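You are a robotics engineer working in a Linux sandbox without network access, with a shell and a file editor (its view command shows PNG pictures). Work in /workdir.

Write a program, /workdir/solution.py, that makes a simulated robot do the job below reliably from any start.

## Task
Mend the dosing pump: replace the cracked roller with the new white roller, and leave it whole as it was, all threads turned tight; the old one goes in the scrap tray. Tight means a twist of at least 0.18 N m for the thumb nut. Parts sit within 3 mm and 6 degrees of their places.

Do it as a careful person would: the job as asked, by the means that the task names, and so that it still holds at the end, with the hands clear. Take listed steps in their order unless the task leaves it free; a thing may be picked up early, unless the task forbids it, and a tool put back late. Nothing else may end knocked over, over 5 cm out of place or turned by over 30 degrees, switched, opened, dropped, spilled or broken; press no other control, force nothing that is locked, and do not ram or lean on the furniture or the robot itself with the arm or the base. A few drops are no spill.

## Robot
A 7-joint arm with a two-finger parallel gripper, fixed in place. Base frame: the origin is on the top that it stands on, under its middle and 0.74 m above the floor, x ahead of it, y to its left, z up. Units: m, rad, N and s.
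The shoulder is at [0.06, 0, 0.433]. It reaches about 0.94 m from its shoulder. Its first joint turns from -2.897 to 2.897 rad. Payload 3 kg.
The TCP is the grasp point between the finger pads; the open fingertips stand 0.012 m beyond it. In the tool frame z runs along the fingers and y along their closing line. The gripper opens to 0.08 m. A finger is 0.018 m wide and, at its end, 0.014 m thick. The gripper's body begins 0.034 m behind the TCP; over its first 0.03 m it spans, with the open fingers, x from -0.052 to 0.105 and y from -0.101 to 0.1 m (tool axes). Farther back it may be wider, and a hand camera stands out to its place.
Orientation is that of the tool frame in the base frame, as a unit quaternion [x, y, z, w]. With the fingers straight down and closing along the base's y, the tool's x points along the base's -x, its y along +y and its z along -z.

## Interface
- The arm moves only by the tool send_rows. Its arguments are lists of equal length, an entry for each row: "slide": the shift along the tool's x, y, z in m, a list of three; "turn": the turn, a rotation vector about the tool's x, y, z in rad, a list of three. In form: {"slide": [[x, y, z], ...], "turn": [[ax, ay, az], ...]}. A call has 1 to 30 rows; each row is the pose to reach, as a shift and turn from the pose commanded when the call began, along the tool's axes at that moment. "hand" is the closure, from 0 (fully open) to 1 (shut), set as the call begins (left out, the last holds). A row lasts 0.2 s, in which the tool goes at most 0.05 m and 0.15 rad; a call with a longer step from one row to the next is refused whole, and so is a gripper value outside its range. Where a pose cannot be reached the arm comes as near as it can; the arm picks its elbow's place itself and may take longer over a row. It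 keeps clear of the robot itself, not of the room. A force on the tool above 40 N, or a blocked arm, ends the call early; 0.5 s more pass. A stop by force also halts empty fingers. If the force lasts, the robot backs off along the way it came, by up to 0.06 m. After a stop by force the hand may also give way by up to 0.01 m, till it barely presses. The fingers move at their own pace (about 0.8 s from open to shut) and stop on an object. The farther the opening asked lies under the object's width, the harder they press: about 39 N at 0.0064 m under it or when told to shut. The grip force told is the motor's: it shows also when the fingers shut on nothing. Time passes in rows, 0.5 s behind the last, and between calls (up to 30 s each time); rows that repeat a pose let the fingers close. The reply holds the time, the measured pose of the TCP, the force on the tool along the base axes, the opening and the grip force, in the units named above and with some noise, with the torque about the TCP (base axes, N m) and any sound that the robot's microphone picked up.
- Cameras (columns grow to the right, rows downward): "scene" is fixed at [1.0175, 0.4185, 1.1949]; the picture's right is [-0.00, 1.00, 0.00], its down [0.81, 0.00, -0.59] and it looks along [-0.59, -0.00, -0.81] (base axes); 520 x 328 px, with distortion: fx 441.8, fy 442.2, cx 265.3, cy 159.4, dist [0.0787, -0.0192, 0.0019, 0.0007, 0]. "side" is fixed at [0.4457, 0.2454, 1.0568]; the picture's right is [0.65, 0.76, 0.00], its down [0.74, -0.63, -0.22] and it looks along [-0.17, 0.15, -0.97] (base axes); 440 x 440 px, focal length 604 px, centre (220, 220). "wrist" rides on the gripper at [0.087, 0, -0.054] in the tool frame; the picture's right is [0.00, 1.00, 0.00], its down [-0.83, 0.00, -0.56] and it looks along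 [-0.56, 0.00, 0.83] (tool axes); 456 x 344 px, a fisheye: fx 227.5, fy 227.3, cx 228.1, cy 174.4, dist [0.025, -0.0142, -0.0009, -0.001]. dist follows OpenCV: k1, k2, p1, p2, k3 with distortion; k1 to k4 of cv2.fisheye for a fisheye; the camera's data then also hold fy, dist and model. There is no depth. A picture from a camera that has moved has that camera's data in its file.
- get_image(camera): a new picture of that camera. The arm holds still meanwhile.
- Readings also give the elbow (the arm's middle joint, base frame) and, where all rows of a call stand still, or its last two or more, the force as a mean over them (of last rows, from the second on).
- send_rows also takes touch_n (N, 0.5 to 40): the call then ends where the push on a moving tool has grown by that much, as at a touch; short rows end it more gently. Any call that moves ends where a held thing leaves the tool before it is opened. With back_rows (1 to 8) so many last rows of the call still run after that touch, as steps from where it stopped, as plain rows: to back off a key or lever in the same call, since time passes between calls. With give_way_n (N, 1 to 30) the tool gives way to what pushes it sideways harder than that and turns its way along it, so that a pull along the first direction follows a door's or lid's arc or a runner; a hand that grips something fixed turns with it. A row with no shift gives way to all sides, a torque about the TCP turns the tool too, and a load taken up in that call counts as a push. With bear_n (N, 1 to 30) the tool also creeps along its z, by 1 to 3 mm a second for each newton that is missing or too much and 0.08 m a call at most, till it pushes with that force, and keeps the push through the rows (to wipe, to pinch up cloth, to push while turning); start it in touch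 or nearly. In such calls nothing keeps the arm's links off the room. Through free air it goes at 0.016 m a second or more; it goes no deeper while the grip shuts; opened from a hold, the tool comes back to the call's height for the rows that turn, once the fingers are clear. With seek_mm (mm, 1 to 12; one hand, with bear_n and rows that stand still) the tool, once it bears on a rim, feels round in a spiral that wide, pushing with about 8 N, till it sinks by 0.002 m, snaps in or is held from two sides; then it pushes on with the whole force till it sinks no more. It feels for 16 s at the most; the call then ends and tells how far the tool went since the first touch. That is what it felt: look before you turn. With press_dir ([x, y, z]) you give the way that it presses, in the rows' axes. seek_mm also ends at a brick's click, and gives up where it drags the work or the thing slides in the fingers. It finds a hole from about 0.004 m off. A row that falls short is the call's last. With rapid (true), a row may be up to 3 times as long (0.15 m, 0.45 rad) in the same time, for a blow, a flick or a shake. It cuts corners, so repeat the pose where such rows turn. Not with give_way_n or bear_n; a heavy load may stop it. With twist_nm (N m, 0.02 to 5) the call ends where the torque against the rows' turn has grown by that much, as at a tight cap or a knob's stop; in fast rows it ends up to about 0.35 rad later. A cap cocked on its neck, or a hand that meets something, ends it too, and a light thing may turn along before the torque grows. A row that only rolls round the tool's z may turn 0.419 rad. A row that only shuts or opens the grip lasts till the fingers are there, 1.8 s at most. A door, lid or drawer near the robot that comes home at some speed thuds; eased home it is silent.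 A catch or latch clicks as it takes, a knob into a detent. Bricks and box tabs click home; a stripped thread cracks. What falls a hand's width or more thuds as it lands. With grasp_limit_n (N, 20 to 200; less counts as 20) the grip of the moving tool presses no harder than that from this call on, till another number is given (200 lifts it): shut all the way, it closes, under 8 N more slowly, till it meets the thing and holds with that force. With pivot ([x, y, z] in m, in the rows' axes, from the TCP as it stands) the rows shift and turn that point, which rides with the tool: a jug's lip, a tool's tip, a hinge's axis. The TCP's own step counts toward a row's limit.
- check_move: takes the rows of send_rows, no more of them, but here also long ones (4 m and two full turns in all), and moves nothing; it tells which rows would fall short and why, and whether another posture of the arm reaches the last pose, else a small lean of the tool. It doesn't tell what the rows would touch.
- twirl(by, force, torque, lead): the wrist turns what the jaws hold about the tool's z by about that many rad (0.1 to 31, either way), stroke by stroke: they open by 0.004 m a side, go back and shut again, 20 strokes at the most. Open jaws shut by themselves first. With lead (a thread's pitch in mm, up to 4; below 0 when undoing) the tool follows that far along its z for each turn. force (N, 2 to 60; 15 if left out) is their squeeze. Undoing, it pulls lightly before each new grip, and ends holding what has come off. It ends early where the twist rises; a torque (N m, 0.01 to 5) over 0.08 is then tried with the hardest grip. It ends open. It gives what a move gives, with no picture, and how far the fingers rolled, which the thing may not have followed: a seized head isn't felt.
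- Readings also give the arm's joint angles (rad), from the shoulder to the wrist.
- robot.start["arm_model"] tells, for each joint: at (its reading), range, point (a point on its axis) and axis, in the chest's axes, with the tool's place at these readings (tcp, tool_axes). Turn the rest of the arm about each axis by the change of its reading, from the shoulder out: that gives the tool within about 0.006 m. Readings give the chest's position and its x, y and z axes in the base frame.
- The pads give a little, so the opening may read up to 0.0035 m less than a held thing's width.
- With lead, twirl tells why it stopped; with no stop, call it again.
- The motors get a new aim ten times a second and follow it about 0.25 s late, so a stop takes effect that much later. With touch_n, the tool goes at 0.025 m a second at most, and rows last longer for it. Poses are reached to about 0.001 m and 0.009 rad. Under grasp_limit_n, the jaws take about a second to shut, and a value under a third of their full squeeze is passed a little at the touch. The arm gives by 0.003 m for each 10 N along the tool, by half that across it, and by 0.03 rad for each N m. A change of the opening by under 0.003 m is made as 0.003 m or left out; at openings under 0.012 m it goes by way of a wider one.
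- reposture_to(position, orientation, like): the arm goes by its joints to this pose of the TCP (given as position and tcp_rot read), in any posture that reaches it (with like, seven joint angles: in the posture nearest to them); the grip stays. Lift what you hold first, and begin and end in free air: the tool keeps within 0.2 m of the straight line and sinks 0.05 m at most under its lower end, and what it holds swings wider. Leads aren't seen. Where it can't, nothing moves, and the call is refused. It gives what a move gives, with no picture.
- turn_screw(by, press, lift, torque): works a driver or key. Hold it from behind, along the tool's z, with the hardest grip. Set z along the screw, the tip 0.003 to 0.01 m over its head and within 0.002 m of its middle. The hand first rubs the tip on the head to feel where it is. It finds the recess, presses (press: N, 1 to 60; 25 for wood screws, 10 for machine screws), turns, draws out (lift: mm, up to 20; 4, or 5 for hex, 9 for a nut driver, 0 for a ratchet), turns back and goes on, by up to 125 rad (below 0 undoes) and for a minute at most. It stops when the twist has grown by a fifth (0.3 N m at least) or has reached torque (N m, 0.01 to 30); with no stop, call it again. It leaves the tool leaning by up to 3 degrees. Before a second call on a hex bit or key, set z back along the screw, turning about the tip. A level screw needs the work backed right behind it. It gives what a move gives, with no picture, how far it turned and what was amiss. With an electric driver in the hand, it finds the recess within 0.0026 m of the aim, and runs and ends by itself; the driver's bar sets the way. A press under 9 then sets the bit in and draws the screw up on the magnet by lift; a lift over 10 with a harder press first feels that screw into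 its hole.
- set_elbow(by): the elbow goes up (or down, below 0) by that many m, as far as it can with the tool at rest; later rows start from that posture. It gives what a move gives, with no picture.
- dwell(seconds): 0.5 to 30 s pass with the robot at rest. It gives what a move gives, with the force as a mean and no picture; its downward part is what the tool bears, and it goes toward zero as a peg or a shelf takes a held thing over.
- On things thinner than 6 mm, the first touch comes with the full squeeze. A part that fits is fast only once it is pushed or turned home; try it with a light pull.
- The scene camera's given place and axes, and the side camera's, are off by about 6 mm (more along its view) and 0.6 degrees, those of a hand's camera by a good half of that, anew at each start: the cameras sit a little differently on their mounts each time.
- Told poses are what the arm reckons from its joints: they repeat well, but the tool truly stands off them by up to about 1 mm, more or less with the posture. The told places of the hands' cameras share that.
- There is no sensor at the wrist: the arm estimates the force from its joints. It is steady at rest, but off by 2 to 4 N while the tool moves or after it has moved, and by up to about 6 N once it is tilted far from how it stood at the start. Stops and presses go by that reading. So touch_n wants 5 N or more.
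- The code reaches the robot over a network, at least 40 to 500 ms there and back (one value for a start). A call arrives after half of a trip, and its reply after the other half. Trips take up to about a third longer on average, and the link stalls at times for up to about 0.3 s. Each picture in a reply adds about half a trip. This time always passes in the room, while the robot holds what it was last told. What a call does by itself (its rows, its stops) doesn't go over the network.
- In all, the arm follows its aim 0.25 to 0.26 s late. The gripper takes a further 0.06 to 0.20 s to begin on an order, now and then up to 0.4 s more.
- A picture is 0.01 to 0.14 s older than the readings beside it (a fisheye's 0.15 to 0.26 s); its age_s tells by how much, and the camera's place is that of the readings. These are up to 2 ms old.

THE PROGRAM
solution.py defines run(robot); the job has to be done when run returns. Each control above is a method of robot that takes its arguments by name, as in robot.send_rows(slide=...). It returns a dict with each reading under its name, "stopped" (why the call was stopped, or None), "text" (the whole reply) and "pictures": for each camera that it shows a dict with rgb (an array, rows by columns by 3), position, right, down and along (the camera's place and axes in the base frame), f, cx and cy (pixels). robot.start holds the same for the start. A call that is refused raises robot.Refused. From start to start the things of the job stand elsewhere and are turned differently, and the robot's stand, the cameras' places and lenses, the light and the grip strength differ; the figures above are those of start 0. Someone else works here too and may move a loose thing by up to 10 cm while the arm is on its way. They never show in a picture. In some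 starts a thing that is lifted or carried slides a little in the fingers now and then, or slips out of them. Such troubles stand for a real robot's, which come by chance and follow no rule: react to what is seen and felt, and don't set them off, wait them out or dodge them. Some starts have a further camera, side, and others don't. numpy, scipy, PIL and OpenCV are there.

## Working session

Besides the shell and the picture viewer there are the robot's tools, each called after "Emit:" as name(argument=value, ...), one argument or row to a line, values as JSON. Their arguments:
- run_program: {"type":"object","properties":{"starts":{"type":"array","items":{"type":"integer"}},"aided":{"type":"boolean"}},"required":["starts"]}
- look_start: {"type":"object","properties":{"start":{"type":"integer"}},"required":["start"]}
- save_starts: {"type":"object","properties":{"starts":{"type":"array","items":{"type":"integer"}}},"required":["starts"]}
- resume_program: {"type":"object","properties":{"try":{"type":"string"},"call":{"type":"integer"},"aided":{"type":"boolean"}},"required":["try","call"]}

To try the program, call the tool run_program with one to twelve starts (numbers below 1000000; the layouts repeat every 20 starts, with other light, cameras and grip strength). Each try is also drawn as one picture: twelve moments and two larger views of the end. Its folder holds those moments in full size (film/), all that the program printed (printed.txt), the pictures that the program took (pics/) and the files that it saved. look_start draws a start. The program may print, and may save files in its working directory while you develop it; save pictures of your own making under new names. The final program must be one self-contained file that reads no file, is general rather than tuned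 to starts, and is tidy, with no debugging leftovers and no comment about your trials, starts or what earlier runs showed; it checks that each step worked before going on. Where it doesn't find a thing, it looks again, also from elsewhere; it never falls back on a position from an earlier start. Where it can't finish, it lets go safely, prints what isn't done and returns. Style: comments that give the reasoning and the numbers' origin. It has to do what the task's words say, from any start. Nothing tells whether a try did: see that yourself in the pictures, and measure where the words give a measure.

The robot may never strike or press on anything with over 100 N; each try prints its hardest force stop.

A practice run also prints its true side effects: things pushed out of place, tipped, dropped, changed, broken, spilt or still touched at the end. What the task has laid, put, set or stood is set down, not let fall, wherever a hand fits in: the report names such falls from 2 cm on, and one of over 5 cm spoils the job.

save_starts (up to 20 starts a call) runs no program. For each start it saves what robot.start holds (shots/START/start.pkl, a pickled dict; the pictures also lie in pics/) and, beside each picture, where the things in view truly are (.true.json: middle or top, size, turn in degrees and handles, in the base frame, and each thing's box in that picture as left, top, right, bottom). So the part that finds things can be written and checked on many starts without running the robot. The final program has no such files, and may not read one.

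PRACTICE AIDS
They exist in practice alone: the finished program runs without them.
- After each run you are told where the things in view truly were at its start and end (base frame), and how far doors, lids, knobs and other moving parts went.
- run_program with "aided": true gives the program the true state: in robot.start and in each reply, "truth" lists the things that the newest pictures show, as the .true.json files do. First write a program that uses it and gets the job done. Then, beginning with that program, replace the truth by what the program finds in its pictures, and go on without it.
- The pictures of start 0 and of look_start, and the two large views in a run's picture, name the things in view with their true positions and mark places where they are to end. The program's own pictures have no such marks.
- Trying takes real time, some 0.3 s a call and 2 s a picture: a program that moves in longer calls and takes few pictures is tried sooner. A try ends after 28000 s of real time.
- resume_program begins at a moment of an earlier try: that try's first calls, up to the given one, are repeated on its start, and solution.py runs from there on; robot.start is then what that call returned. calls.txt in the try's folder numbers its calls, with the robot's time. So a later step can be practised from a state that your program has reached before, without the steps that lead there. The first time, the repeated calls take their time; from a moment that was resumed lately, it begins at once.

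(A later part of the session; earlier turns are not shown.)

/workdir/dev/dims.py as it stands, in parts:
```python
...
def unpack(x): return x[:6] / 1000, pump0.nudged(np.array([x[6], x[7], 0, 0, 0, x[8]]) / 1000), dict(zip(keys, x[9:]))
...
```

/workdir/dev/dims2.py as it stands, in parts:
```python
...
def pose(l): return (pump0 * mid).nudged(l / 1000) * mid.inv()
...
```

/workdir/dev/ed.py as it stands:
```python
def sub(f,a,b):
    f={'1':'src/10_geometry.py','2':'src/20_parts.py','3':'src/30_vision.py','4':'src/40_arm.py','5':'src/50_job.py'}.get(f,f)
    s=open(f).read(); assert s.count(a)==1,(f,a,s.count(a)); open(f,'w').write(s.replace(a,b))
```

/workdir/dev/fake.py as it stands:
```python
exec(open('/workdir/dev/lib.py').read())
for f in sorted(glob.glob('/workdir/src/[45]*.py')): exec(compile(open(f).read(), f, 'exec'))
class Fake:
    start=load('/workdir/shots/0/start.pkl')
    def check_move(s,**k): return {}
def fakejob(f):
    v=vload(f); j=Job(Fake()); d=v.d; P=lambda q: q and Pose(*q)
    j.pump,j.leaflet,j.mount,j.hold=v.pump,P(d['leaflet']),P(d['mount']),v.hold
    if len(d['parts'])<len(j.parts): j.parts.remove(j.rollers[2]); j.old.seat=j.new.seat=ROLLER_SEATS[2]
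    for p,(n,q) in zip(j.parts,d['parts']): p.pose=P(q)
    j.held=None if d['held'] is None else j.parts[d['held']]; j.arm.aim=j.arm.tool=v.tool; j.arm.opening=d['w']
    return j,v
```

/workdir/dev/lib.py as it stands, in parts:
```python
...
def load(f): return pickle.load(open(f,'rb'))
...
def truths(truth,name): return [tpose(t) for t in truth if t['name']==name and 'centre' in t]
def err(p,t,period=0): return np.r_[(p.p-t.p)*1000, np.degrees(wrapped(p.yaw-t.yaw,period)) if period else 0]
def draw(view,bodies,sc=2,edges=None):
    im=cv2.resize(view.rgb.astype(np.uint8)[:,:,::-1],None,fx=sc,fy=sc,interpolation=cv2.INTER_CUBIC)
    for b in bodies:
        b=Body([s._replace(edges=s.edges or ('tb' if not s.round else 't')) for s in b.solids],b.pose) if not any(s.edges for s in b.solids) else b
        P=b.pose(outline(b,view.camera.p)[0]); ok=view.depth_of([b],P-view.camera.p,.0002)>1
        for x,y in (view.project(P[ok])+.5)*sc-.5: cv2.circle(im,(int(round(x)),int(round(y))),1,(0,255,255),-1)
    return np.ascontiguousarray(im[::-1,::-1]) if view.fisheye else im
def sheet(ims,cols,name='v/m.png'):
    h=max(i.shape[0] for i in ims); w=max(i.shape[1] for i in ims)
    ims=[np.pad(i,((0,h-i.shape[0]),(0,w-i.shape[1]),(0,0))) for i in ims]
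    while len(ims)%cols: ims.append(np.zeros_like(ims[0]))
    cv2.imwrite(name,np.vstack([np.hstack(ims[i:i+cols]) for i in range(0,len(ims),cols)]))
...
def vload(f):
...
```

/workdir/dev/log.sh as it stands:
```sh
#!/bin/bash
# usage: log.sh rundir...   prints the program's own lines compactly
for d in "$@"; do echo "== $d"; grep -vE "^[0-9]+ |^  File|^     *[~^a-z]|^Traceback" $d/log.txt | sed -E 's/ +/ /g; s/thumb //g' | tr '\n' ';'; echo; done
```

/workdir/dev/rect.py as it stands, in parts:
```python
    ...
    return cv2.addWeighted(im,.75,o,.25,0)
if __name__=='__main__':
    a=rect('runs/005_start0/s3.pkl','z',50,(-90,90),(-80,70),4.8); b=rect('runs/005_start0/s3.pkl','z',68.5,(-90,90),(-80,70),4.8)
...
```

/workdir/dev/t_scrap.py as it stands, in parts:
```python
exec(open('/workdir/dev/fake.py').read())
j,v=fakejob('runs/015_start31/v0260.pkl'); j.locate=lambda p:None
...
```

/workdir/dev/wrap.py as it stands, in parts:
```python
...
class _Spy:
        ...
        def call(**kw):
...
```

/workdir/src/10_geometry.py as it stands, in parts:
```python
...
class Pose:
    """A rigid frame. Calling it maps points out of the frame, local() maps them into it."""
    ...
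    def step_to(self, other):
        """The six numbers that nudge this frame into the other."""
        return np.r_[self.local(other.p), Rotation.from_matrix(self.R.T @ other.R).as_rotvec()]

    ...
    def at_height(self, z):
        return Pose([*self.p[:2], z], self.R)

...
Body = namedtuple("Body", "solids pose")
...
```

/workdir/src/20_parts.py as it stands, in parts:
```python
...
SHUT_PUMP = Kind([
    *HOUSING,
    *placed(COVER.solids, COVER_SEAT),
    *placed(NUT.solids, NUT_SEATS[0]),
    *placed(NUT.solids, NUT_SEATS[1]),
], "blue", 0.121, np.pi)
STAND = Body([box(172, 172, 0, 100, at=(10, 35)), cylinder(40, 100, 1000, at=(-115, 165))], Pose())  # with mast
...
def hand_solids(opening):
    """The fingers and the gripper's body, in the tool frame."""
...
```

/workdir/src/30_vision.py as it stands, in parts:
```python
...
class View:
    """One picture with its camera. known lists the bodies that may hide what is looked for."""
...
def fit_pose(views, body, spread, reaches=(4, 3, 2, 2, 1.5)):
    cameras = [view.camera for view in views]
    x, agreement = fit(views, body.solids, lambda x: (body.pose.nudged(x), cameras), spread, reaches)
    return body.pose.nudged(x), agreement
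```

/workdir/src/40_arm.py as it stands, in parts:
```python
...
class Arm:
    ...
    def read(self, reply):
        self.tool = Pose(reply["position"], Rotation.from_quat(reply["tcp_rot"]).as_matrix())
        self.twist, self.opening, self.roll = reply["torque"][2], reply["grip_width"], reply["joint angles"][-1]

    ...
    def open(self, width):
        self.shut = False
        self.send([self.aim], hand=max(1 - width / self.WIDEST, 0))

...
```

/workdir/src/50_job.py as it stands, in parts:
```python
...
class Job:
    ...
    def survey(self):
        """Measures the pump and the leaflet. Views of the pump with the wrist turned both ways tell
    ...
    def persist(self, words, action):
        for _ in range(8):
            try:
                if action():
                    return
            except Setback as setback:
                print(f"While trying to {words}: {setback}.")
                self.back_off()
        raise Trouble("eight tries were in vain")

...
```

Emit:
run_program(
  starts=[31,27,44,33,34,35,36,37,38,39,40,42],
  aided=true,
)

```text
start 31: the program ran to its end; ended at 900 s after 572 calls; force stops 0; side effects: none; picture: runs/016_start31/film.png
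truly, at the start (base frame, m): white roller middle [0.579, -0.227, 0.073], turned -45.0 degrees; white roller middle [0.539, -0.238, 0.073], turned -45.0 degrees; white roller middle [0.662, -0.322, 0.013], turned 91.0 degrees; roller spider middle [0.567, -0.239, 0.095], turned -45.0 degrees; pump cover middle [0.562, -0.244, 0.098], turned -45.0 degrees; thumb nut middle [0.516, -0.197, 0.119], turned -45.0 degrees; thumb nut middle [0.609, -0.29, 0.119], turned -45.0 degrees; cracked roller middle [0.568, -0.267, 0.073], turned -45.0 degrees; scrap tray top [0.767, -0.485, 0.004], turned -18.0 degrees
truly, at the end (base frame, m): white roller middle [0.579, -0.227, 0.073], turned -45.0 degrees; white roller middle [0.539, -0.238, 0.073], turned -45.0 degrees; white roller middle [0.569, -0.266, 0.073], turned 74.0 degrees; roller spider middle [0.567, -0.24, 0.095], turned -45.0 degrees; pump cover middle [0.562, -0.245, 0.098], turned -45.0 degrees; thumb nut middle [0.516, -0.197, 0.119], turned 35.0 degrees; thumb nut middle [0.609, -0.29, 0.119], turned -142.0 degrees; cracked roller middle [0.75, -0.452, 0.017], turned 11.0 degrees; scrap tray top [0.77, -0.48, 0.004], turned -19.0 degrees; scrap tray middle [0.77, -0.48, 0.011], turned -19.0 degrees; pump leaflet middle [0.765, -0.127, 0.133], turned -44.0 degrees
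returned 572 calls, cpu 25 | put the left thumb nut on: it isn't where it was. put the left thumb nut on: it isn't where it was. The pump is mended.

start 27: the program ran to its end; ended at 932 s after 558 calls; force stops 0; side effects: none; picture: runs/016_start27/film.png
truly, at the start (base frame, m): white roller middle [0.298, 0.508, 0.073], turned 45.0 degrees; white roller middle [0.309, 0.468, 0.073], turned 45.0 degrees; white roller middle [0.476, 0.548, 0.013], turned -166.0 degrees; roller spider middle [0.31, 0.496, 0.095], turned 45.0 degrees; pump cover middle [0.315, 0.491, 0.098], turned 45.0 degrees; thumb nut middle [0.268, 0.445, 0.119], turned 45.0 degrees; thumb nut middle [0.361, 0.538, 0.119], turned 45.0 degrees; cracked roller middle [0.338, 0.498, 0.073], turned 45.0 degrees; scrap tray top [0.51, 0.691, 0.004], turned -115.0 degrees
truly, at the end (base frame, m): white roller middle [0.298, 0.508, 0.073], turned 45.0 degrees; white roller middle [0.309, 0.468, 0.073], turned 45.0 degrees; white roller middle [0.338, 0.498, 0.073], turned -122.0 degrees; roller spider middle [0.31, 0.496, 0.095], turned 45.0 degrees; pump cover middle [0.315, 0.491, 0.098], turned 45.0 degrees; thumb nut middle [0.268, 0.445, 0.119], turned -60.0 degrees; thumb nut middle [0.361, 0.538, 0.119], turned -47.0 degrees; cracked roller middle [0.48, 0.678, 0.017], turned 98.0 degrees; scrap tray top [0.508, 0.692, 0.004], turned -115.0 degrees; scrap tray middle [0.508, 0.692, 0.011], turned -115.0 degrees; pump leaflet middle [0.138, 0.578, 0.133], turned 38.0 degrees
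returned 558 calls, cpu 21 | The pump is mended.

start 44: the program ran to its end; ended at 917 s after 569 calls; force stops 0; side effects: none; picture: runs/016_start44/film.png
truly, at the start (base frame, m): white roller middle [0.156, 0.438, 0.073], turned 45.0 degrees; white roller middle [0.167, 0.398, 0.073], turned 45.0 degrees; white roller middle [0.115, 0.532, 0.013], turned -166.0 degrees; roller spider middle [0.169, 0.425, 0.095], turned 45.0 degrees; pump cover middle [0.173, 0.421, 0.098], turned 45.0 degrees; thumb nut middle [0.127, 0.374, 0.119], turned 45.0 degrees; thumb nut middle [0.22, 0.467, 0.119], turned 45.0 degrees; cracked roller middle [0.197, 0.427, 0.073], turned 45.0 degrees; scrap tray top [0.434, 0.646, 0.004], turned -175.0 degrees; pump leaflet middle [-0.088, 0.601, 0.133], turned 41.0 degrees
truly, at the end (base frame, m): white roller middle [0.156, 0.438, 0.073], turned 45.0 degrees; white roller middle [0.167, 0.398, 0.073], turned 45.0 degrees; white roller middle [0.197, 0.427, 0.073], turned -102.0 degrees; roller spider middle [0.169, 0.425, 0.095], turned 45.0 degrees; pump cover middle [0.174, 0.42, 0.098], turned 45.0 degrees; thumb nut middle [0.127, 0.374, 0.119], turned 125.0 degrees; thumb nut middle [0.22, 0.467, 0.119], turned -53.0 degrees; cracked roller middle [0.435, 0.647, 0.017], turned -13.0 degrees; scrap tray top [0.434, 0.646, 0.004], turned -175.0 degrees; scrap tray middle [0.434, 0.646, 0.011], turned -175.0 degrees
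returned 569 calls, cpu 22 | The pump is mended.

start 33: the program ran to its end; ended at 987 s after 567 calls; force stops 0; side effects: none; picture: runs/016_start33/film.png
truly, at the start (base frame, m): white roller middle [0.121, 0.473, 0.073], turned 45.0 degrees; white roller middle [0.132, 0.433, 0.073], turned 45.0 degrees; white roller middle [0.3, 0.588, 0.013], turned -67.0 degrees; roller spider middle [0.134, 0.46, 0.095], turned 45.0 degrees; pump cover middle [0.138, 0.456, 0.098], turned 45.0 degrees; thumb nut middle [0.091, 0.409, 0.119], turned 45.0 degrees; thumb nut middle [0.185, 0.503, 0.119], turned 45.0 degrees; cracked roller middle [0.161, 0.462, 0.073], turned 45.0 degrees; scrap tray top [0.32, 0.723, 0.004], turned 85.0 degrees
truly, at the end (base frame, m): white roller middle [0.121, 0.473, 0.073], turned 45.0 degrees; white roller middle [0.132, 0.433, 0.073], turned 45.0 degrees; white roller middle [0.162, 0.462, 0.073], turned -5.0 degrees; roller spider middle [0.134, 0.46, 0.095], turned 47.0 degrees; pump cover middle [0.138, 0.456, 0.098], turned 45.0 degrees; thumb nut middle [0.091, 0.409, 0.119], turned 137.0 degrees; thumb nut middle [0.185, 0.503, 0.119], turned -59.0 degrees; cracked roller middle [0.322, 0.724, 0.017], turned 6.0 degrees; scrap tray top [0.32, 0.723, 0.004], turned 85.0 degrees; scrap tray middle [0.32, 0.723, 0.011], turned 85.0 degrees
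returned 567 calls, cpu 20 | take the cover off: it slipped out of the fingers. put the new roller on: it isn't where it was. tighten the left thumb nut: its thread didn't take. The pump is mended.

start 34: the program ran to its end; ended at 1931 s after 1185 calls; force stops 3, the hardest at 60 N; side effects: none; picture: runs/016_start34/film.png
truly, at the start (base frame, m): white roller middle [0.227, 0.508, 0.073], turned 45.0 degrees; white roller middle [0.238, 0.468, 0.073], turned 45.0 degrees; white roller middle [0.203, 0.356, 0.013], turned 150.0 degrees; roller spider middle [0.24, 0.496, 0.095], turned 45.0 degrees; pump cover middle [0.244, 0.491, 0.098], turned 45.0 degrees; thumb nut middle [0.197, 0.445, 0.119], turned 45.0 degrees; thumb nut middle [0.291, 0.538, 0.119], turned 45.0 degrees; cracked roller middle [0.267, 0.498, 0.073], turned 45.0 degrees; scrap tray top [0.45, 0.655, 0.004], turned -64.0 degrees; pump leaflet middle [0.119, 0.689, 0.133], turned 38.0 degrees
truly, at the end (base frame, m): white roller middle [0.227, 0.508, 0.073], turned 45.0 degrees; white roller middle [0.238, 0.468, 0.073], turned 45.0 degrees; white roller middle [0.267, 0.498, 0.073], turned -126.0 degrees; roller spider middle [0.239, 0.495, 0.095], turned 46.0 degrees; pump cover middle [0.245, 0.491, 0.098], turned 45.0 degrees; thumb nut middle [0.344, 0.396, 0.008], turned -120.0 degrees; thumb nut middle [0.459, 0.555, 0.013], turned 126.0 degrees; cracked roller middle [0.449, 0.66, 0.017], turned 27.0 degrees; scrap tray top [0.45, 0.655, 0.004], turned -64.0 degrees; scrap tray middle [0.45, 0.655, 0.011], turned -64.0 degrees; pump leaflet middle [0.119, 0.689, 0.133], turned 38.0 degrees
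returned 1185 calls, cpu 31 | take the left thumb nut off: it is still on its thread. take the left thumb nut off: it is still on its thread. take the left thumb nut off: it is still on its thread. take the left thumb nut off: it slipped out of the fingers. take the right thumb nut off: it slipped out of the fingers. take the right thumb nut off: it is still on its thread. take the right thumb nut off: it slipped out of the fingers. put the spider on: it isn't where it was. put the right thumb nut on: it isn't where it was. put the right thumb nut on: the fingers didn't close on it. put the right thumb nut on: it isn't whe

start 35: the program ran to its end; ended at 861 s after 544 calls; force stops 1, the hardest at 40 N; side effects: none; picture: runs/016_start35/film.png
truly, at the start (base frame, m): white roller middle [0.47, 0.299, 0.073], turned 0.0 degrees; white roller middle [0.449, 0.263, 0.073], turned 0.0 degrees; white roller middle [0.452, 0.359, 0.013], turned -8.0 degrees; roller spider middle [0.47, 0.281, 0.095], turned 0.0 degrees; pump cover middle [0.47, 0.275, 0.098], turned 0.0 degrees; thumb nut middle [0.404, 0.275, 0.119], turned 0.0 degrees; thumb nut middle [0.536, 0.275, 0.119], turned 0.0 degrees; cracked roller middle [0.491, 0.263, 0.073], turned 0.0 degrees; scrap tray top [0.522, 0.123, 0.004], turned 40.0 degrees; pump leaflet middle [0.558, 0.492, 0.133], turned -3.0 degrees; scrap tray middle [0.522, 0.123, 0.011], turned 40.0 degrees
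truly, at the end (base frame, m): white roller middle [0.47, 0.299, 0.073], turned 0.0 degrees; white roller middle [0.449, 0.263, 0.073], turned 0.0 degrees; white roller middle [0.491, 0.263, 0.073], turned 54.0 degrees; roller spider middle [0.47, 0.281, 0.095], turned 0.0 degrees; pump cover middle [0.469, 0.275, 0.098], turned 0.0 degrees; thumb nut middle [0.63, 0.196, 0.008], turned 13.0 degrees; thumb nut middle [0.536, 0.275, 0.119], turned 82.0 degrees; cracked roller middle [0.521, 0.122, 0.017], turned -50.0 degrees; scrap tray top [0.522, 0.123, 0.004], turned 40.0 degrees; scrap tray middle [0.522, 0.123, 0.011], turned 40.0 degrees; pump leaflet middle [0.558, 0.492, 0.133], turned -3.0 degrees
returned 544 calls, cpu 28 | put the new roller on: it isn't where it was. put the new roller on: nothing bears it. put the left thumb nut on: it isn't where it was. put the left thumb nut on: it isn't where it was. put the left thumb nut on: it isn't where it was. put the left thumb nut on: it isn't where it was. put the left thumb nut on: it isn't where it was. put the left thumb nut on: it isn't where it was. put the left thumb nut on: it isn't where it was. put the left thumb nut on: it isn't where it was. Stopped: eight tries were in vain. Not done: put the left thumb nut on; tighten the left thumb nut; see that t

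start 36: the program ran to its end; ended at 706 s after 411 calls; force stops 0; side effects: none; picture: runs/016_start36/film.png
truly, at the start (base frame, m): white roller middle [0.121, 0.473, 0.073], turned 45.0 degrees; white roller middle [0.132, 0.433, 0.073], turned 45.0 degrees; white roller middle [0.318, 0.585, 0.013], turned -163.0 degrees; roller spider middle [0.134, 0.46, 0.095], turned 45.0 degrees; pump cover middle [0.138, 0.456, 0.098], turned 45.0 degrees; thumb nut middle [0.091, 0.409, 0.119], turned 45.0 degrees; thumb nut middle [0.185, 0.503, 0.119], turned 45.0 degrees; cracked roller middle [0.161, 0.462, 0.073], turned 45.0 degrees; scrap tray top [0.412, 0.519, 0.004], turned 58.0 degrees; scrap tray middle [0.412, 0.519, 0.011], turned 58.0 degrees
truly, at the end (base frame, m): white roller middle [0.121, 0.473, 0.073], turned 45.0 degrees; white roller middle [0.132, 0.433, 0.073], turned 45.0 degrees; white roller middle [0.161, 0.462, 0.073], turned -100.0 degrees; roller spider middle [0.133, 0.461, 0.095], turned 45.0 degrees; pump cover middle [0.138, 0.457, 0.098], turned 45.0 degrees; thumb nut middle [0.279, 0.429, 0.008], turned 48.0 degrees; thumb nut middle [0.351, 0.386, 0.008], turned 44.0 degrees; cracked roller middle [0.413, 0.52, 0.017], turned -5.0 degrees; scrap tray top [0.412, 0.519, 0.004], turned 58.0 degrees; scrap tray middle [0.412, 0.519, 0.011], turned 58.0 degrees
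returned 411 calls, cpu 23 | put the right thumb nut on: it isn't where it was. put the right thumb nut on: it isn't where it was. put the right thumb nut on: it isn't where it was. put the right thumb nut on: it isn't where it was. put the right thumb nut on: it isn't where it was. put the right thumb nut on: it isn't where it was. put the right thumb nut on: it isn't where it was. put the right thumb nut on: it isn't where it was. Stopped: eight tries were in vain. Not done: put the right thumb nut on; tighten the right thumb nut; put the

start 37: the program ran to its end; ended at 889 s after 553 calls; force stops 0; side effects: none; picture: runs/016_start37/film.png
truly, at the start (base frame, m): white roller middle [0.52, 0.299, 0.073], turned 0.0 degrees; white roller middle [0.499, 0.263, 0.073], turned 0.0 degrees; white roller middle [0.37, 0.254, 0.013], turned 73.0 degrees; roller spider middle [0.52, 0.281, 0.095], turned 0.0 degrees; pump cover middle [0.52, 0.275, 0.098], turned 0.0 degrees; thumb nut middle [0.454, 0.275, 0.119], turned 0.0 degrees; thumb nut middle [0.586, 0.275, 0.119], turned 0.0 degrees; cracked roller middle [0.541, 0.263, 0.073], turned 0.0 degrees; scrap tray top [0.67, 0.096, 0.004], turned -92.0 degrees; scrap tray middle [0.67, 0.096, 0.011], turned -92.0 degrees
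truly, at the end (base frame, m): white roller middle [0.52, 0.299, 0.073], turned 0.0 degrees; white roller middle [0.499, 0.263, 0.073], turned 0.0 degrees; white roller middle [0.541, 0.263, 0.073], turned 172.0 degrees; roller spider middle [0.52, 0.281, 0.095], turned 1.0 degrees; pump cover middle [0.52, 0.275, 0.098], turned 0.0 degrees; thumb nut middle [0.454, 0.275, 0.119], turned -156.0 degrees; thumb nut middle [0.586, 0.275, 0.119], turned -93.0 degrees; cracked roller middle [0.67, 0.096, 0.017], turned 11.0 degrees; scrap tray top [0.67, 0.096, 0.004], turned -92.0 degrees; scrap tray middle [0.67, 0.096, 0.011], turned -92.0 degrees
returned 553 calls, cpu 22 | put the left thumb nut on: it isn't where it was. The pump is mended.

start 38: the program ran to its end; ended at 1006 s after 578 calls; force stops 0; side effects: none; picture: runs/016_start38/film.png
truly, at the start (base frame, m): white roller middle [0.192, 0.473, 0.073], turned 45.0 degrees; white roller middle [0.202, 0.433, 0.073], turned 45.0 degrees; white roller middle [0.104, 0.522, 0.013], turned 69.0 degrees; roller spider middle [0.204, 0.46, 0.095], turned 45.0 degrees; pump cover middle [0.209, 0.456, 0.098], turned 45.0 degrees; thumb nut middle [0.162, 0.409, 0.119], turned 45.0 degrees; thumb nut middle [0.255, 0.503, 0.119], turned 45.0 degrees; cracked roller middle [0.232, 0.462, 0.073], turned 45.0 degrees; scrap tray top [0.315, 0.606, 0.004], turned -111.0 degrees
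truly, at the end (base frame, m): white roller middle [0.192, 0.473, 0.073], turned 45.0 degrees; white roller middle [0.202, 0.433, 0.073], turned 45.0 degrees; white roller middle [0.231, 0.463, 0.073], turned 133.0 degrees; roller spider middle [0.204, 0.461, 0.095], turned 45.0 degrees; pump cover middle [0.208, 0.456, 0.098], turned 45.0 degrees; thumb nut middle [0.162, 0.409, 0.119], turned -61.0 degrees; thumb nut middle [0.255, 0.503, 0.119], turned 128.0 degrees; cracked roller middle [0.315, 0.606, 0.017], turned 34.0 degrees; scrap tray top [0.315, 0.606, 0.004], turned -111.0 degrees; scrap tray middle [0.315, 0.606, 0.011], turned -111.0 degrees; pump leaflet middle [0.03, 0.665, 0.133], turned 42.0 degrees
returned 578 calls, cpu 21 | The pump is mended.

start 39: the program ran to its end; ended at 948 s after 533 calls; force stops 0; side effects: none; picture: runs/016_start39/film.png
truly, at the start (base frame, m): white roller middle [0.402, -0.191, 0.073], turned -45.0 degrees; white roller middle [0.362, -0.202, 0.073], turned -45.0 degrees; white roller middle [0.368, -0.073, 0.013], turned -116.0 degrees; roller spider middle [0.39, -0.204, 0.095], turned -45.0 degrees; pump cover middle [0.385, -0.208, 0.098], turned -45.0 degrees; thumb nut middle [0.339, -0.162, 0.119], turned -45.0 degrees; thumb nut middle [0.432, -0.255, 0.119], turned -45.0 degrees; cracked roller middle [0.392, -0.232, 0.073], turned -45.0 degrees; scrap tray top [0.525, -0.37, 0.004], turned 129.0 degrees; pump leaflet middle [0.545, -0.042, 0.133], turned -49.0 degrees; scrap tray middle [0.525, -0.37, 0.011], turned 129.0 degrees
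truly, at the end (base frame, m): white roller middle [0.402, -0.191, 0.073], turned -45.0 degrees; white roller middle [0.362, -0.202, 0.073], turned -45.0 degrees; white roller middle [0.392, -0.232, 0.073], turned -63.0 degrees; roller spider middle [0.389, -0.205, 0.095], turned -45.0 degrees; pump cover middle [0.386, -0.209, 0.098], turned -45.0 degrees; thumb nut middle [0.339, -0.162, 0.119], turned -154.0 degrees; thumb nut middle [0.432, -0.255, 0.119], turned -137.0 degrees; cracked roller middle [0.525, -0.37, 0.017], turned -95.0 degrees; scrap tray top [0.525, -0.37, 0.004], turned 129.0 degrees; scrap tray middle [0.525, -0.37, 0.011], turned 129.0 degrees; pump leaflet middle [0.545, -0.042, 0.133], turned -49.0 degrees
returned 533 calls, cpu 22 | take the cover off: it slipped out of the fingers. The pump is mended.

start 40: the program ran to its end; ended at 803 s after 492 calls; force stops 0; side effects: none; picture: runs/016_start40/film.png
truly, at the start (base frame, m): white roller middle [0.156, 0.438, 0.073], turned 45.0 degrees; white roller middle [0.167, 0.398, 0.073], turned 45.0 degrees; white roller middle [0.24, 0.587, 0.013], turned 134.0 degrees; roller spider middle [0.169, 0.425, 0.095], turned 45.0 degrees; pump cover middle [0.173, 0.421, 0.098], turned 45.0 degrees; thumb nut middle [0.127, 0.374, 0.119], turned 45.0 degrees; thumb nut middle [0.22, 0.467, 0.119], turned 45.0 degrees; cracked roller middle [0.197, 0.427, 0.073], turned 45.0 degrees; scrap tray top [0.427, 0.557, 0.004], turned -102.0 degrees; scrap tray middle [0.427, 0.557, 0.011], turned -102.0 degrees
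truly, at the end (base frame, m): white roller middle [0.156, 0.438, 0.073], turned 45.0 degrees; white roller middle [0.167, 0.398, 0.073], turned 45.0 degrees; white roller middle [0.197, 0.427, 0.073], turned -153.0 degrees; roller spider middle [0.169, 0.426, 0.095], turned 45.0 degrees; pump cover middle [0.173, 0.42, 0.098], turned 45.0 degrees; thumb nut middle [0.314, 0.394, 0.008], turned 49.0 degrees; thumb nut middle [0.22, 0.467, 0.119], turned -47.0 degrees; cracked roller middle [0.427, 0.557, 0.017], turned -12.0 degrees; scrap tray top [0.427, 0.557, 0.004], turned -102.0 degrees; scrap tray middle [0.427, 0.557, 0.011], turned -102.0 degrees; pump leaflet middle [-0.027, 0.507, 0.133], turned 43.0 degrees
returned 492 calls, cpu 24 | put the left thumb nut on: it isn't where it was. put the left thumb nut on: it isn't where it was. put the left thumb nut on: it isn't where it was. put the left thumb nut on: it isn't where it was. put the left thumb nut on: it isn't where it was. put the left thumb nut on: it isn't where it was. put the left thumb nut on: it isn't where it was. put the left thumb nut on: it isn't where it was. Stopped: eight tries were in vain. Not done: put the left thumb nut on; tighten the left thumb nut; see that t

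start 42: the program ran to its end; ended at 910 s after 540 calls; force stops 0; side effects: none; picture: runs/016_start42/film.png
truly, at the start (base frame, m): white roller middle [0.227, 0.438, 0.073], turned 45.0 degrees; white roller middle [0.238, 0.397, 0.073], turned 45.0 degrees; white roller middle [0.327, 0.552, 0.013], turned -158.0 degrees; roller spider middle [0.24, 0.425, 0.095], turned 45.0 degrees; pump cover middle [0.244, 0.421, 0.098], turned 45.0 degrees; thumb nut middle [0.197, 0.374, 0.119], turned 45.0 degrees; thumb nut middle [0.291, 0.467, 0.119], turned 45.0 degrees; cracked roller middle [0.267, 0.427, 0.073], turned 45.0 degrees; scrap tray top [0.423, 0.377, 0.004], turned 2.0 degrees; pump leaflet middle [0.023, 0.472, 0.133], turned 40.0 degrees
truly, at the end (base frame, m): white roller middle [0.227, 0.438, 0.073], turned 45.0 degrees; white roller middle [0.238, 0.397, 0.073], turned 45.0 degrees; white roller middle [0.267, 0.427, 0.073], turned -166.0 degrees; roller spider middle [0.24, 0.425, 0.095], turned 45.0 degrees; pump cover middle [0.245, 0.421, 0.098], turned 45.0 degrees; thumb nut middle [0.197, 0.374, 0.119], turned 115.0 degrees; thumb nut middle [0.291, 0.467, 0.119], turned -53.0 degrees; cracked roller middle [0.424, 0.377, 0.017], turned -16.0 degrees; scrap tray top [0.423, 0.377, 0.004], turned 2.0 degrees; scrap tray middle [0.423, 0.377, 0.011], turned 2.0 degrees; pump leaflet middle [0.023, 0.472, 0.133], turned 40.0 degrees
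returned 540 calls, cpu 21 | The pump is mended.
```

```bash
cd /workdir
for s in 35 36 40; do dev/log.sh runs/016_start$s | grep -o "take[^;]*; like[^;]*;While[^;]*;" | sed 's/While trying to //' | awk 'NR<=3'; done; cat > dev/pics.py <<'E'
# usage: pics.py cols run:call[,call..] ...   draws the looks made at or after these calls
exec(open('/workdir/dev/lib.py').read())
ims=[]
for a in sys.argv[2:]:
    r,cs=a.split(':'); fs=sorted(glob.glob(f'/workdir/runs/*{r}/v*.pkl'))
    for c in cs.split(','):
        f=[f for f in fs if int(f[-8:-4])>=int(c)][0]; v=vload(f)
        b=[Body(v.kind.solids,v.pose or v.tool*v.hold)] if v.kind else []
        im=draw(v,b,1); cv2.putText(im,f'{r} {f[-8:-4]} {v.d["st"][:30]}',(2,12),0,.4,(0,255,255)); ims.append(im)
sheet(ims,int(sys.argv[1]))
E
for s in 33 35 36 40; do grep -B3 "isn't where" runs/016_start$s/log.txt | grep get_image | cut -d' ' -f1 | tr '\n' ' '; echo; done
```

```text
take [-0.4, -1.3] 0.47; like 0.00;put the new roller on: it isn't where it was.;
take [-0.4, 0.6] 0.55; like 0.16;put the left nut on: it isn't where it was.;
take [-0.4, 0.6] 0.67; like 0.14;put the left nut on: it isn't where it was.;
take [-0.3, -0.2] 0.61; like 0.06;put the right nut on: it isn't where it was.;
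take [0.1, 0.3] 0.62; like 0.06;put the right nut on: it isn't where it was.;
take [0.2, 0.1] 0.62; like 0.07;put the right nut on: it isn't where it was.;
take [-0.0, 0.2] 0.58; like 0.17;put the left nut on: it isn't where it was.;
take [-0.2, -0.2] 0.59; like 0.19;put the left nut on: it isn't where it was.;
take [-0.2, 0.1] 0.59; like 0.18;put the left nut on: it isn't where it was.;
273 
265 479 488 497 506 515 524 533 542 
346 355 364 373 382 391 400 409 
427 436 445 454 463 472 481 490 
```

```bash
cd /workdir && python dev/pics.py 3 016_start33:266,273 016_start35:265,479 016_start36:346 016_start40:427
```

```text
(no output)
```

View /workdir/v/m.png

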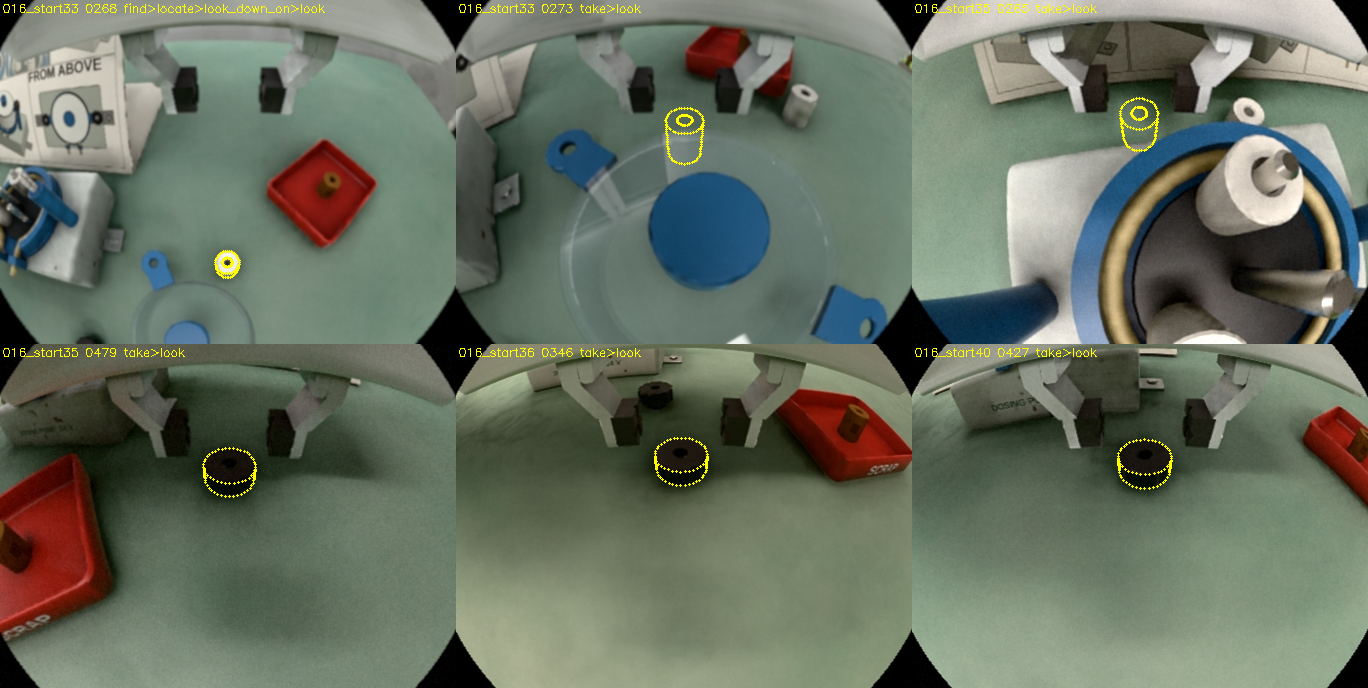

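```bash
cd /workdir && cat > dev/calls.sh <<'E'
#!/bin/bash
# usage: calls.sh run from to
awk -v a=$2 -v b=$3 '/^[0-9]+ /{n=$1} n>=a&&n<=b' /workdir/runs/*$1/log.txt | grep -vE " dwell | get_image |check_move" | sed -E "s/ send_rows//; s/ \{\}//; s/; the commanded pose.*//; s/the force on the tool changed by as much as was asked/touch/; s/stops so far[^|]*\|?//; s/'//g; s/, /,/g; s/grasp_limit_n/lim/; s/ t=[0-9.]+//" | cut -c1-${4:-230}
E
chmod +x dev/calls.sh; dev/calls.sh 016_start34 36 56 | grep -v "regrip n=\|regrip>open"; echo ...; dev/calls.sh 016_start34 57 400 | grep -E "comes_off.* n=[2-9]|While|slip" | cut -c1-150 | awk '/While/||NR%4==1'
```

```text
37 take>open n=1 {hand: 0.525} p=[0.1618,0.4854,0.16] j7=-0.801 F=[0.0,-2.0,1.3] T=[0.09,-0.03,-0.2] w=0.0377 g=0.0 
38 take>travel>move n=7 p=[0.1974,0.4499,0.1486] j7=-0.895 F=[1.2,2.4,2.6] T=[-0.25,0.2,-0.02] w=0.0377 g=0.1 
39 take>feel n=6 {touch_n: 8} p=[0.1973,0.4503,0.1274] j7=-0.867 F=[0.6,-0.2,1.4] T=[0.12,0.26,-0.05] w=0.0377 g=0.1 
40 take>grip n=1 {hand: 1.0,lim: 200} p=[0.1947,0.4478,0.1274] j7=-0.866 F=[-5.4,-6.6,3.3] T=[0.13,0.01,-0.4] w=0.0264 g=38.1 
41 unscrew>screw n=5 p=[0.1951,0.4426,0.1277] j7=-2.058 F=[-6.2,-22.6,10.5] T=[-0.36,0.18,-0.29] w=0.0258 g=37.8 
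44 unscrew>regrip>grip n=1 {hand: 1.0,lim: 200} p=[0.2006,0.4481,0.1278] j7=0.288 F=[7.4,-6.8,4.3] T=[-0.06,-0.03,-0.39] w=0.0261 g=38.6 
45 unscrew>screw n=10 p=[0.1946,0.4423,0.1283] j7=-2.054 F=[-10.0,-24.1,12.6] T=[0.01,0.04,-0.13] w=0.0261 g=38.4 
48 unscrew>regrip>grip n=1 {hand: 1.0,lim: 200} p=[0.2004,0.4481,0.1281] j7=0.3 F=[8.8,-4.3,3.3] T=[-0.38,-0.02,-0.23] w=0.0264 g=37.7 
49 unscrew>screw n=10 p=[0.1945,0.4423,0.1286] j7=-2.049 F=[-9.2,-24.2,10.3] T=[-0.05,0.01,-0.17] w=0.0264 g=38.3 
52 unscrew>regrip>grip n=1 {hand: 1.0,lim: 200} p=[0.2005,0.4483,0.1289] j7=0.302 F=[9.1,-8.0,3.9] T=[0.08,0.13,-0.24] w=0.0258 g=38.6 
53 unscrew>screw n=10 p=[0.1942,0.4422,0.1293] j7=-2.04 F=[-8.6,-26.6,11.1] T=[0.02,0.16,-0.1] w=0.0258 g=38.1 
56 unscrew>regrip>grip n=1 {hand: 1.0,lim: 200} p=[0.2003,0.4479,0.1295] j7=0.318 F=[7.7,-5.8,3.6] T=[-0.28,0.05,-0.1] w=0.0261 g=38.0 
...
94 unscrew>comes_off n=5 p=[0.1949,0.4427,0.1343] j7=-1.976 F=[-6.8,-21.8,0.2] T=[-0.07,0.19,-0.13] w=0.0258 g=38.0 
118 unscrew>comes_off n=5 p=[0.1947,0.443,0.1339] j7=-1.941 F=[-4.7,-22.6,1.8] T=[-0.18,0.26,-0.3] w=0.0264 g=38.0 
While trying to take the left thumb nut off: it is still on its thread.
150 unscrew>comes_off n=5 p=[0.1946,0.4429,0.1335] j7=-1.943 F=[-5.6,-21.8,3.5] T=[-0.23,-0.08,-0.2] w=0.0264 g=37.8 
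174 unscrew>comes_off n=5 p=[0.1954,0.4429,0.133] j7=-1.902 F=[-7.0,-16.3,1.4] T=[-0.3,-0.08,-0.2] w=0.0258 g=38.3 
198 unscrew>comes_off n=5 p=[0.1952,0.4433,0.1335] j7=-1.901 F=[-4.2,-18.5,0.8] T=[-0.24,-0.11,-0.3] w=0.0258 g=38.0 
222 unscrew>comes_off n=5 p=[0.1952,0.443,0.1336] j7=-1.922 F=[-5.9,-17.3,1.2] T=[-0.24,0.17,-0.24] w=0.0258 g=38.3 
246 unscrew>comes_off n=5 p=[0.1946,0.4428,0.1332] j7=-1.929 F=[-5.5,-20.6,1.1] T=[-0.41,0.12,-0.19] w=0.0264 g=38.4 
While trying to take the left thumb nut off: it is still on its thread.
276 unscrew>comes_off n=5 p=[0.1965,0.4444,0.1333] j7=-1.937 F=[-2.5,-13.8,-0.2] T=[-0.36,-0.13,-0.32] w=0.0258 g=38.4 
300 unscrew>comes_off n=5 p=[0.1951,0.4432,0.1328] j7=-1.904 F=[-5.4,-18.7,1.2] T=[-0.23,0.18,-0.26] w=0.0258 g=37.9 
324 unscrew>comes_off n=5 p=[0.1945,0.4427,0.1332] j7=-1.895 F=[-8.6,-21.6,2.5] T=[-0.22,0.04,-0.21] w=0.0258 g=38.1 
348 unscrew>comes_off n=5 p=[0.1965,0.4441,0.1331] j7=-1.866 F=[-1.4,-14.8,0.9] T=[-0.26,0.2,-0.23] w=0.0258 g=37.7 
372 unscrew>comes_off n=5 p=[0.1967,0.4443,0.1335] j7=-1.845 F=[-1.6,-15.3,-0.7] T=[-0.21,0.17,-0.3] w=0.0258 g=38.0 
While trying to take the left thumb nut off: it is still on its thread.
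```

```bash
cd /workdir && dev/calls.sh 016_start35 272 312
```

```text
   FOUND new roller on the table
274 take>open n=1 {hand: 0.613} p=[0.5158,0.4025,0.1599] j7=-0.857 F=[-0.2,-1.1,-0.8] T=[0.06,-0.02,-0.18] w=0.0309 g=0.1 
275 take>travel>move n=10 p=[0.5161,0.3531,0.0485] j7=-0.588 F=[-0.1,-2.5,-0.2] T=[0.44,-0.05,-0.16] w=0.0309 g=0.0 
   take [-0.2,0.7] 0.78
   like 0.79
278 take>feel n=6 {touch_n: 8} p=[0.5157,0.353,0.0254] j7=-0.583 F=[0.2,-2.9,-0.6] T=[0.33,0.12,-0.2] w=0.0309 g=0.1 
279 take>grip n=1 {hand: 1.0,lim: 200} p=[0.5157,0.3529,0.0256] j7=-0.583 F=[0.4,-2.2,0.1] T=[0.28,0.16,-0.2] w=0.0192 g=43.7 
280 lift>feel n=8 {touch_n: 28} p=[0.5157,0.3532,0.0622] j7=-0.6 F=[0.5,-2.3,-1.9] T=[0.38,0.13,-0.3] w=0.0192 g=44.2 
   slip_on False
283 install>park>look_down_on>travel>move n=14 p=[0.7096,0.2452,0.1599] j7=-1.222 F=[0.9,-0.7,-1.4] T=[0.19,0.08,-0.29] w=0.0192 g=44.1 
286 install>park>set_down>travel>move n=9 p=[0.71,0.1963,0.051] j7=-1.079 F=[1.1,-2.0,-0.7] T=[0.29,0.09,-0.25] w=0.0192 g=44.5 
   check [-0.8,-0.0,-0.4,-12.7,-0.0] 0.65
289 install>park>set_down>feel n=20 {touch_n: 6} p=[0.7105,0.1965,0.0258] j7=-1.086 F=[1.5,-2.5,3.9] T=[0.2,0.12,-0.26] w=0.0192 g=43.7 
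290 install>park>set_down>feel n=1 {touch_n: 6} p=[0.7109,0.1967,0.0258] j7=-1.087 F=[-0.7,-3.5,8.0] T=[0.2,0.21,-0.26] w=0.0192 g=43.7 
While trying to put the new roller on: nothing bears it.
291 back_off n=7 {touch_n: 20} p=[0.7091,0.196,0.0492] j7=-1.089 F=[-0.1,-1.9,0.2] T=[0.23,-0.09,-0.2] w=0.0192 g=43.8 
   slip_on False
294 install>park>look_down_on>travel>move n=9 p=[0.7094,0.2459,0.1598] j7=-1.22 F=[0.7,-1.7,-1.5] T=[0.29,-0.14,-0.21] w=0.0192 g=43.8 
297 install>park>set_down>travel>move n=9 p=[0.7104,0.1964,0.0508] j7=-1.087 F=[-0.1,-3.6,-1.4] T=[0.51,-0.16,-0.32] w=0.0192 g=44.6 
   check [-0.6,0.0,-0.4,-12.9,-4.4] 0.64
300 install>park>set_down>feel n=20 {touch_n: 6} p=[0.7104,0.1962,0.0258] j7=-1.079 F=[0.7,-2.3,-1.0] T=[0.3,-0.08,-0.29] w=0.0192 g=44.0  stopped in row 20: touch
301 install>park>set_down>let_go>open n=1 {hand: 0.613} p=[0.7095,0.1958,0.0252] j7=-1.079 F=[1.2,-1.8,-0.8] T=[0.31,-0.01,-0.29] w=0.0312 g=0.1 
302 install>park>set_down>let_go>move n=3 p=[0.7095,0.196,0.0476] j7=-1.082 F=[1.3,-1.2,-1.4] T=[0.28,0.12,-0.36] w=0.0312 g=0.1 
303 find>locate>look_down_on>travel>move n=9 p=[0.7101,0.2461,0.1602] j7=-1.203 F=[0.8,-2.3,0.2] T=[0.46,-0.01,-0.29] w=0.0312 g=0.1 
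   FOUND new roller on the table
307 take>open n=1 {hand: 0.613} p=[0.7101,0.2461,0.1602] j7=-1.203 F=[0.9,-2.3,0.3] T=[0.47,-0.01,-0.28] w=0.0312 g=0.0 
308 take>travel>move n=9 p=[0.711,0.1967,0.048] j7=-1.278 F=[2.1,-1.9,-0.5] T=[0.37,0.1,-0.26] w=0.0312 g=0.1 
   take [0.3,0.6] 0.90
   like 0.96
311 take>feel n=6 {touch_n: 8} p=[0.7103,0.1966,0.0257] j7=-1.276 F=[0.9,-3.0,-1.8] T=[0.39,0.1,-0.28] w=0.0312 g=0.2 
312 take>grip n=1 {hand: 1.0,lim: 200} p=[0.7103,0.1966,0.0257] j7=-1.276 F=[0.9,-3.0,-1.6] T=[0.41,0.1,-0.28] w=0.0192 g=44.3 
```

```bash
cd /workdir && grep -h "passed its limit" runs/016_start35/log.txt runs/016_start34/log.txt | cut -c1-220; cat > dev/t_surv2.py <<'E'
exec(open('/workdir/dev/lib.py').read())
for d in sorted(sum([glob.glob(f'runs/{a}*') for a in sys.argv[1:]],[])):
    fs=sorted(glob.glob(d+'/v*.pkl'))
    if len(fs)<9: continue
    p=load(fs[8]); T=[t for f in fs[:7] for t in truths(load(f)['truth'] or [],'pump cover')]
    if not T or not p['pump']: continue
    m=Pose().step_to(Pose(*p['mount']))
    print(d[5:],err(Pose(*p['pump']),T[0].at_height(0),np.pi)[[0,1,3]],m*1000)
E
python dev/t_surv2.py 016
```

```text
182 park>set_down>feel send_rows n=20 {'touch_n': 6} t=312.4 p=[0.6502, 0.2758, 0.0165] j7=-1.834 F=[1.3, -1.2, 0.1] T=[0.09, 0.19, -0.2] w=0.0264 g=44.1 stops so far: 1, the hardest at 40 N | stopped in row 18: the forc
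431 unscrew>screw send_rows n=10 {} t=720.8 p=[0.1762, 0.4506, 0.1335] j7=-1.089 F=[-5.4, 4.4, 0.3] T=[-0.15, 0.11, -0.29] w=0.0 g=29.4 stops so far: 1, the hardest at 60 N | stopped in row 9: the force on the tool passe
801 unscrew>screw send_rows n=10 {} t=1336.3 p=[0.271, 0.545, 0.134] j7=-1.208 F=[-8.2, 3.5, 1.6] T=[0.04, -0.04, -0.12] w=0.0 g=29.9 stops so far: 2, the hardest at 60 N | stopped in row 9: the force on the tool passed 
818 unscrew>screw send_rows n=5 {} t=1361.0 p=[0.2771, 0.535, 0.1311] j7=-1.637 F=[-8.3, -9.1, 3.9] T=[0.21, -0.01, -0.3] w=0.0232 g=38.3 stops so far: 3, the hardest at 60 N | stopped in row 5: the force on the tool pas
016_start27 [-0.47  0.62  0.03] [ 0.95 -0.26  5.24  0.65  5.29  2.7 ]
016_start31 [ 0.46 -0.07  0.17] [-1.   -1.67  4.48  6.59  0.29 -3.2 ]
016_start33 [-0.38  0.35 -0.03] [ 0.9   1.34 -8.28 -8.24  0.32 -2.22]
016_start34 [0.17 5.72 0.13] [ 0.47  2.37 -2.93  1.92  3.65 -5.94]
016_start35 [-0.24  0.66  0.12] [ 0.33  2.78 -4.37 -2.34  2.52 -3.19]
016_start36 [-0.15  0.59  0.11] [-1.26 -2.51 -0.9  -8.28  2.4  -5.65]
016_start37 [ 0.01 -0.12  0.1 ] [ 3.34  1.07 -0.51  2.06 -4.71 -3.19]
016_start38 [-1.02 -0.39  0.04] [ 1.14 -0.15  2.74  1.5   1.    2.76]
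016_start39 [ 0.85 -0.52  0.17] [-5.89 -1.06 -1.18 -2.75 14.42  2.77]
016_start40 [ 0.61 -0.76  0.01] [ 2.78 -0.7  -0.35 -3.39  0.99  3.92]
016_start42 [-0.08 -0.54 -0.03] [ 0.78 -0.09 -6.99  3.02  0.61 -1.73]
016_start44 [ 0.75 -0.22 -0.  ] [-0.37  0.85  3.08 -1.9   6.87 -4.1 ]
```

```bash
cd /workdir && cat > dev/t_surv.py <<'E'
exec(open('/workdir/dev/fake.py').read())
def replay(d,verbose=False):
    fs=[f for f in sorted(glob.glob(d+'/v*.pkl'))[:12] if load(f)['st'].startswith('survey') and 'locate' not in load(f)['st']][-7:]
    if len(fs)<7: return
    T=[t for f in fs for t in truths(load(f)['truth'] or [],'pump cover')]
    T=T[0].at_height(0) if T else Pose(*load(sorted(glob.glob(d+'/v*.pkl'))[-1])['pump'])
    j=Job(Fake()); it=iter(fs); views=[]
    def look(*a,**k):
        p=load(next(it)); v=View(p,j.mount,[Body(hand_solids(p['w']),Pose(p['tcp'],p['R'])),STAND]); views.append(v); return v
    j.look=j.look_down_on=look; j.arm.move=j.arm.unwind=lambda *a:None
    j.robot.start=dict(pictures={'w':load(fs[0])})
    global fit
    f0=fit; log=[]
    def f(vs,s,unpack,*a):
        x,ag=f0(vs,s,unpack,*a)
        if s is SHUT_PUMP.solids:
            log.append(ag)
            if verbose: print(len(vs),err(unpack(0*x)[0],T,2*np.pi),err(unpack(x)[0],T,2*np.pi),round(ag,2))
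        return x,ag
    fit=f
    try: j.survey()
    except Trouble as e: print(d,e); return j,views
    finally: fit=f0
    per=[fit_pose([v],Body(SHUT_PUMP.solids,j.pump),[0]*6,(3,))[1] for v in views if not v.known.__setitem__(slice(2,None),[])]
    print(d[5:],err(j.pump,T,2*np.pi)[[0,1,3]],round(log[-1],2),np.array(per))
    return j,views
if __name__=='__main__':
    ds=sorted(sum([glob.glob(f'runs/{a}*') for a in sys.argv[1:]],[]))
    if len(ds)==1:
        j,views=replay(ds[0],True); sheet([draw(v,[Body(SHUT_PUMP.solids,j.pump)],1) for v in views[:1]+views[2:]],3)
    else:
        from multiprocessing import Pool
        def g(d): replay(d)
        Pool(4).map(g,ds)
E
nproc; python dev/t_surv.py 016_start34
```

```text
2
1 [1.14 6.   0.   0.  ] [ 0.63  6.07 -0.   -0.35] 0.82
1 [   1.14    6.      0.   -180.  ] [  0.67   5.96  -0.   179.6 ] 0.8
2 [ 0.63  6.07 -0.   -0.35] [ 1.12  5.71 -0.   -0.05] 0.84
3 [ 1.12  5.71 -0.   -0.05] [ 1.39  5.61 -0.    0.06] 0.83
4 [ 1.39  5.61 -0.    0.06] [ 1.11  6.32 -0.    0.09] 0.82
5 [ 1.11  6.32 -0.    0.09] [ 0.1   5.54 -0.    0.15] 0.8
6 [ 0.1   5.54 -0.    0.15] [ 0.13  5.57 -0.    0.12] 0.8
7 [ 0.13  5.57 -0.    0.12] [ 0.17  5.72 -0.    0.13] 0.79
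016_start34 [0.17 5.72 0.13] 0.79 [0.83 0.73 0.74 0.74 0.41 0.7  0.31]
```

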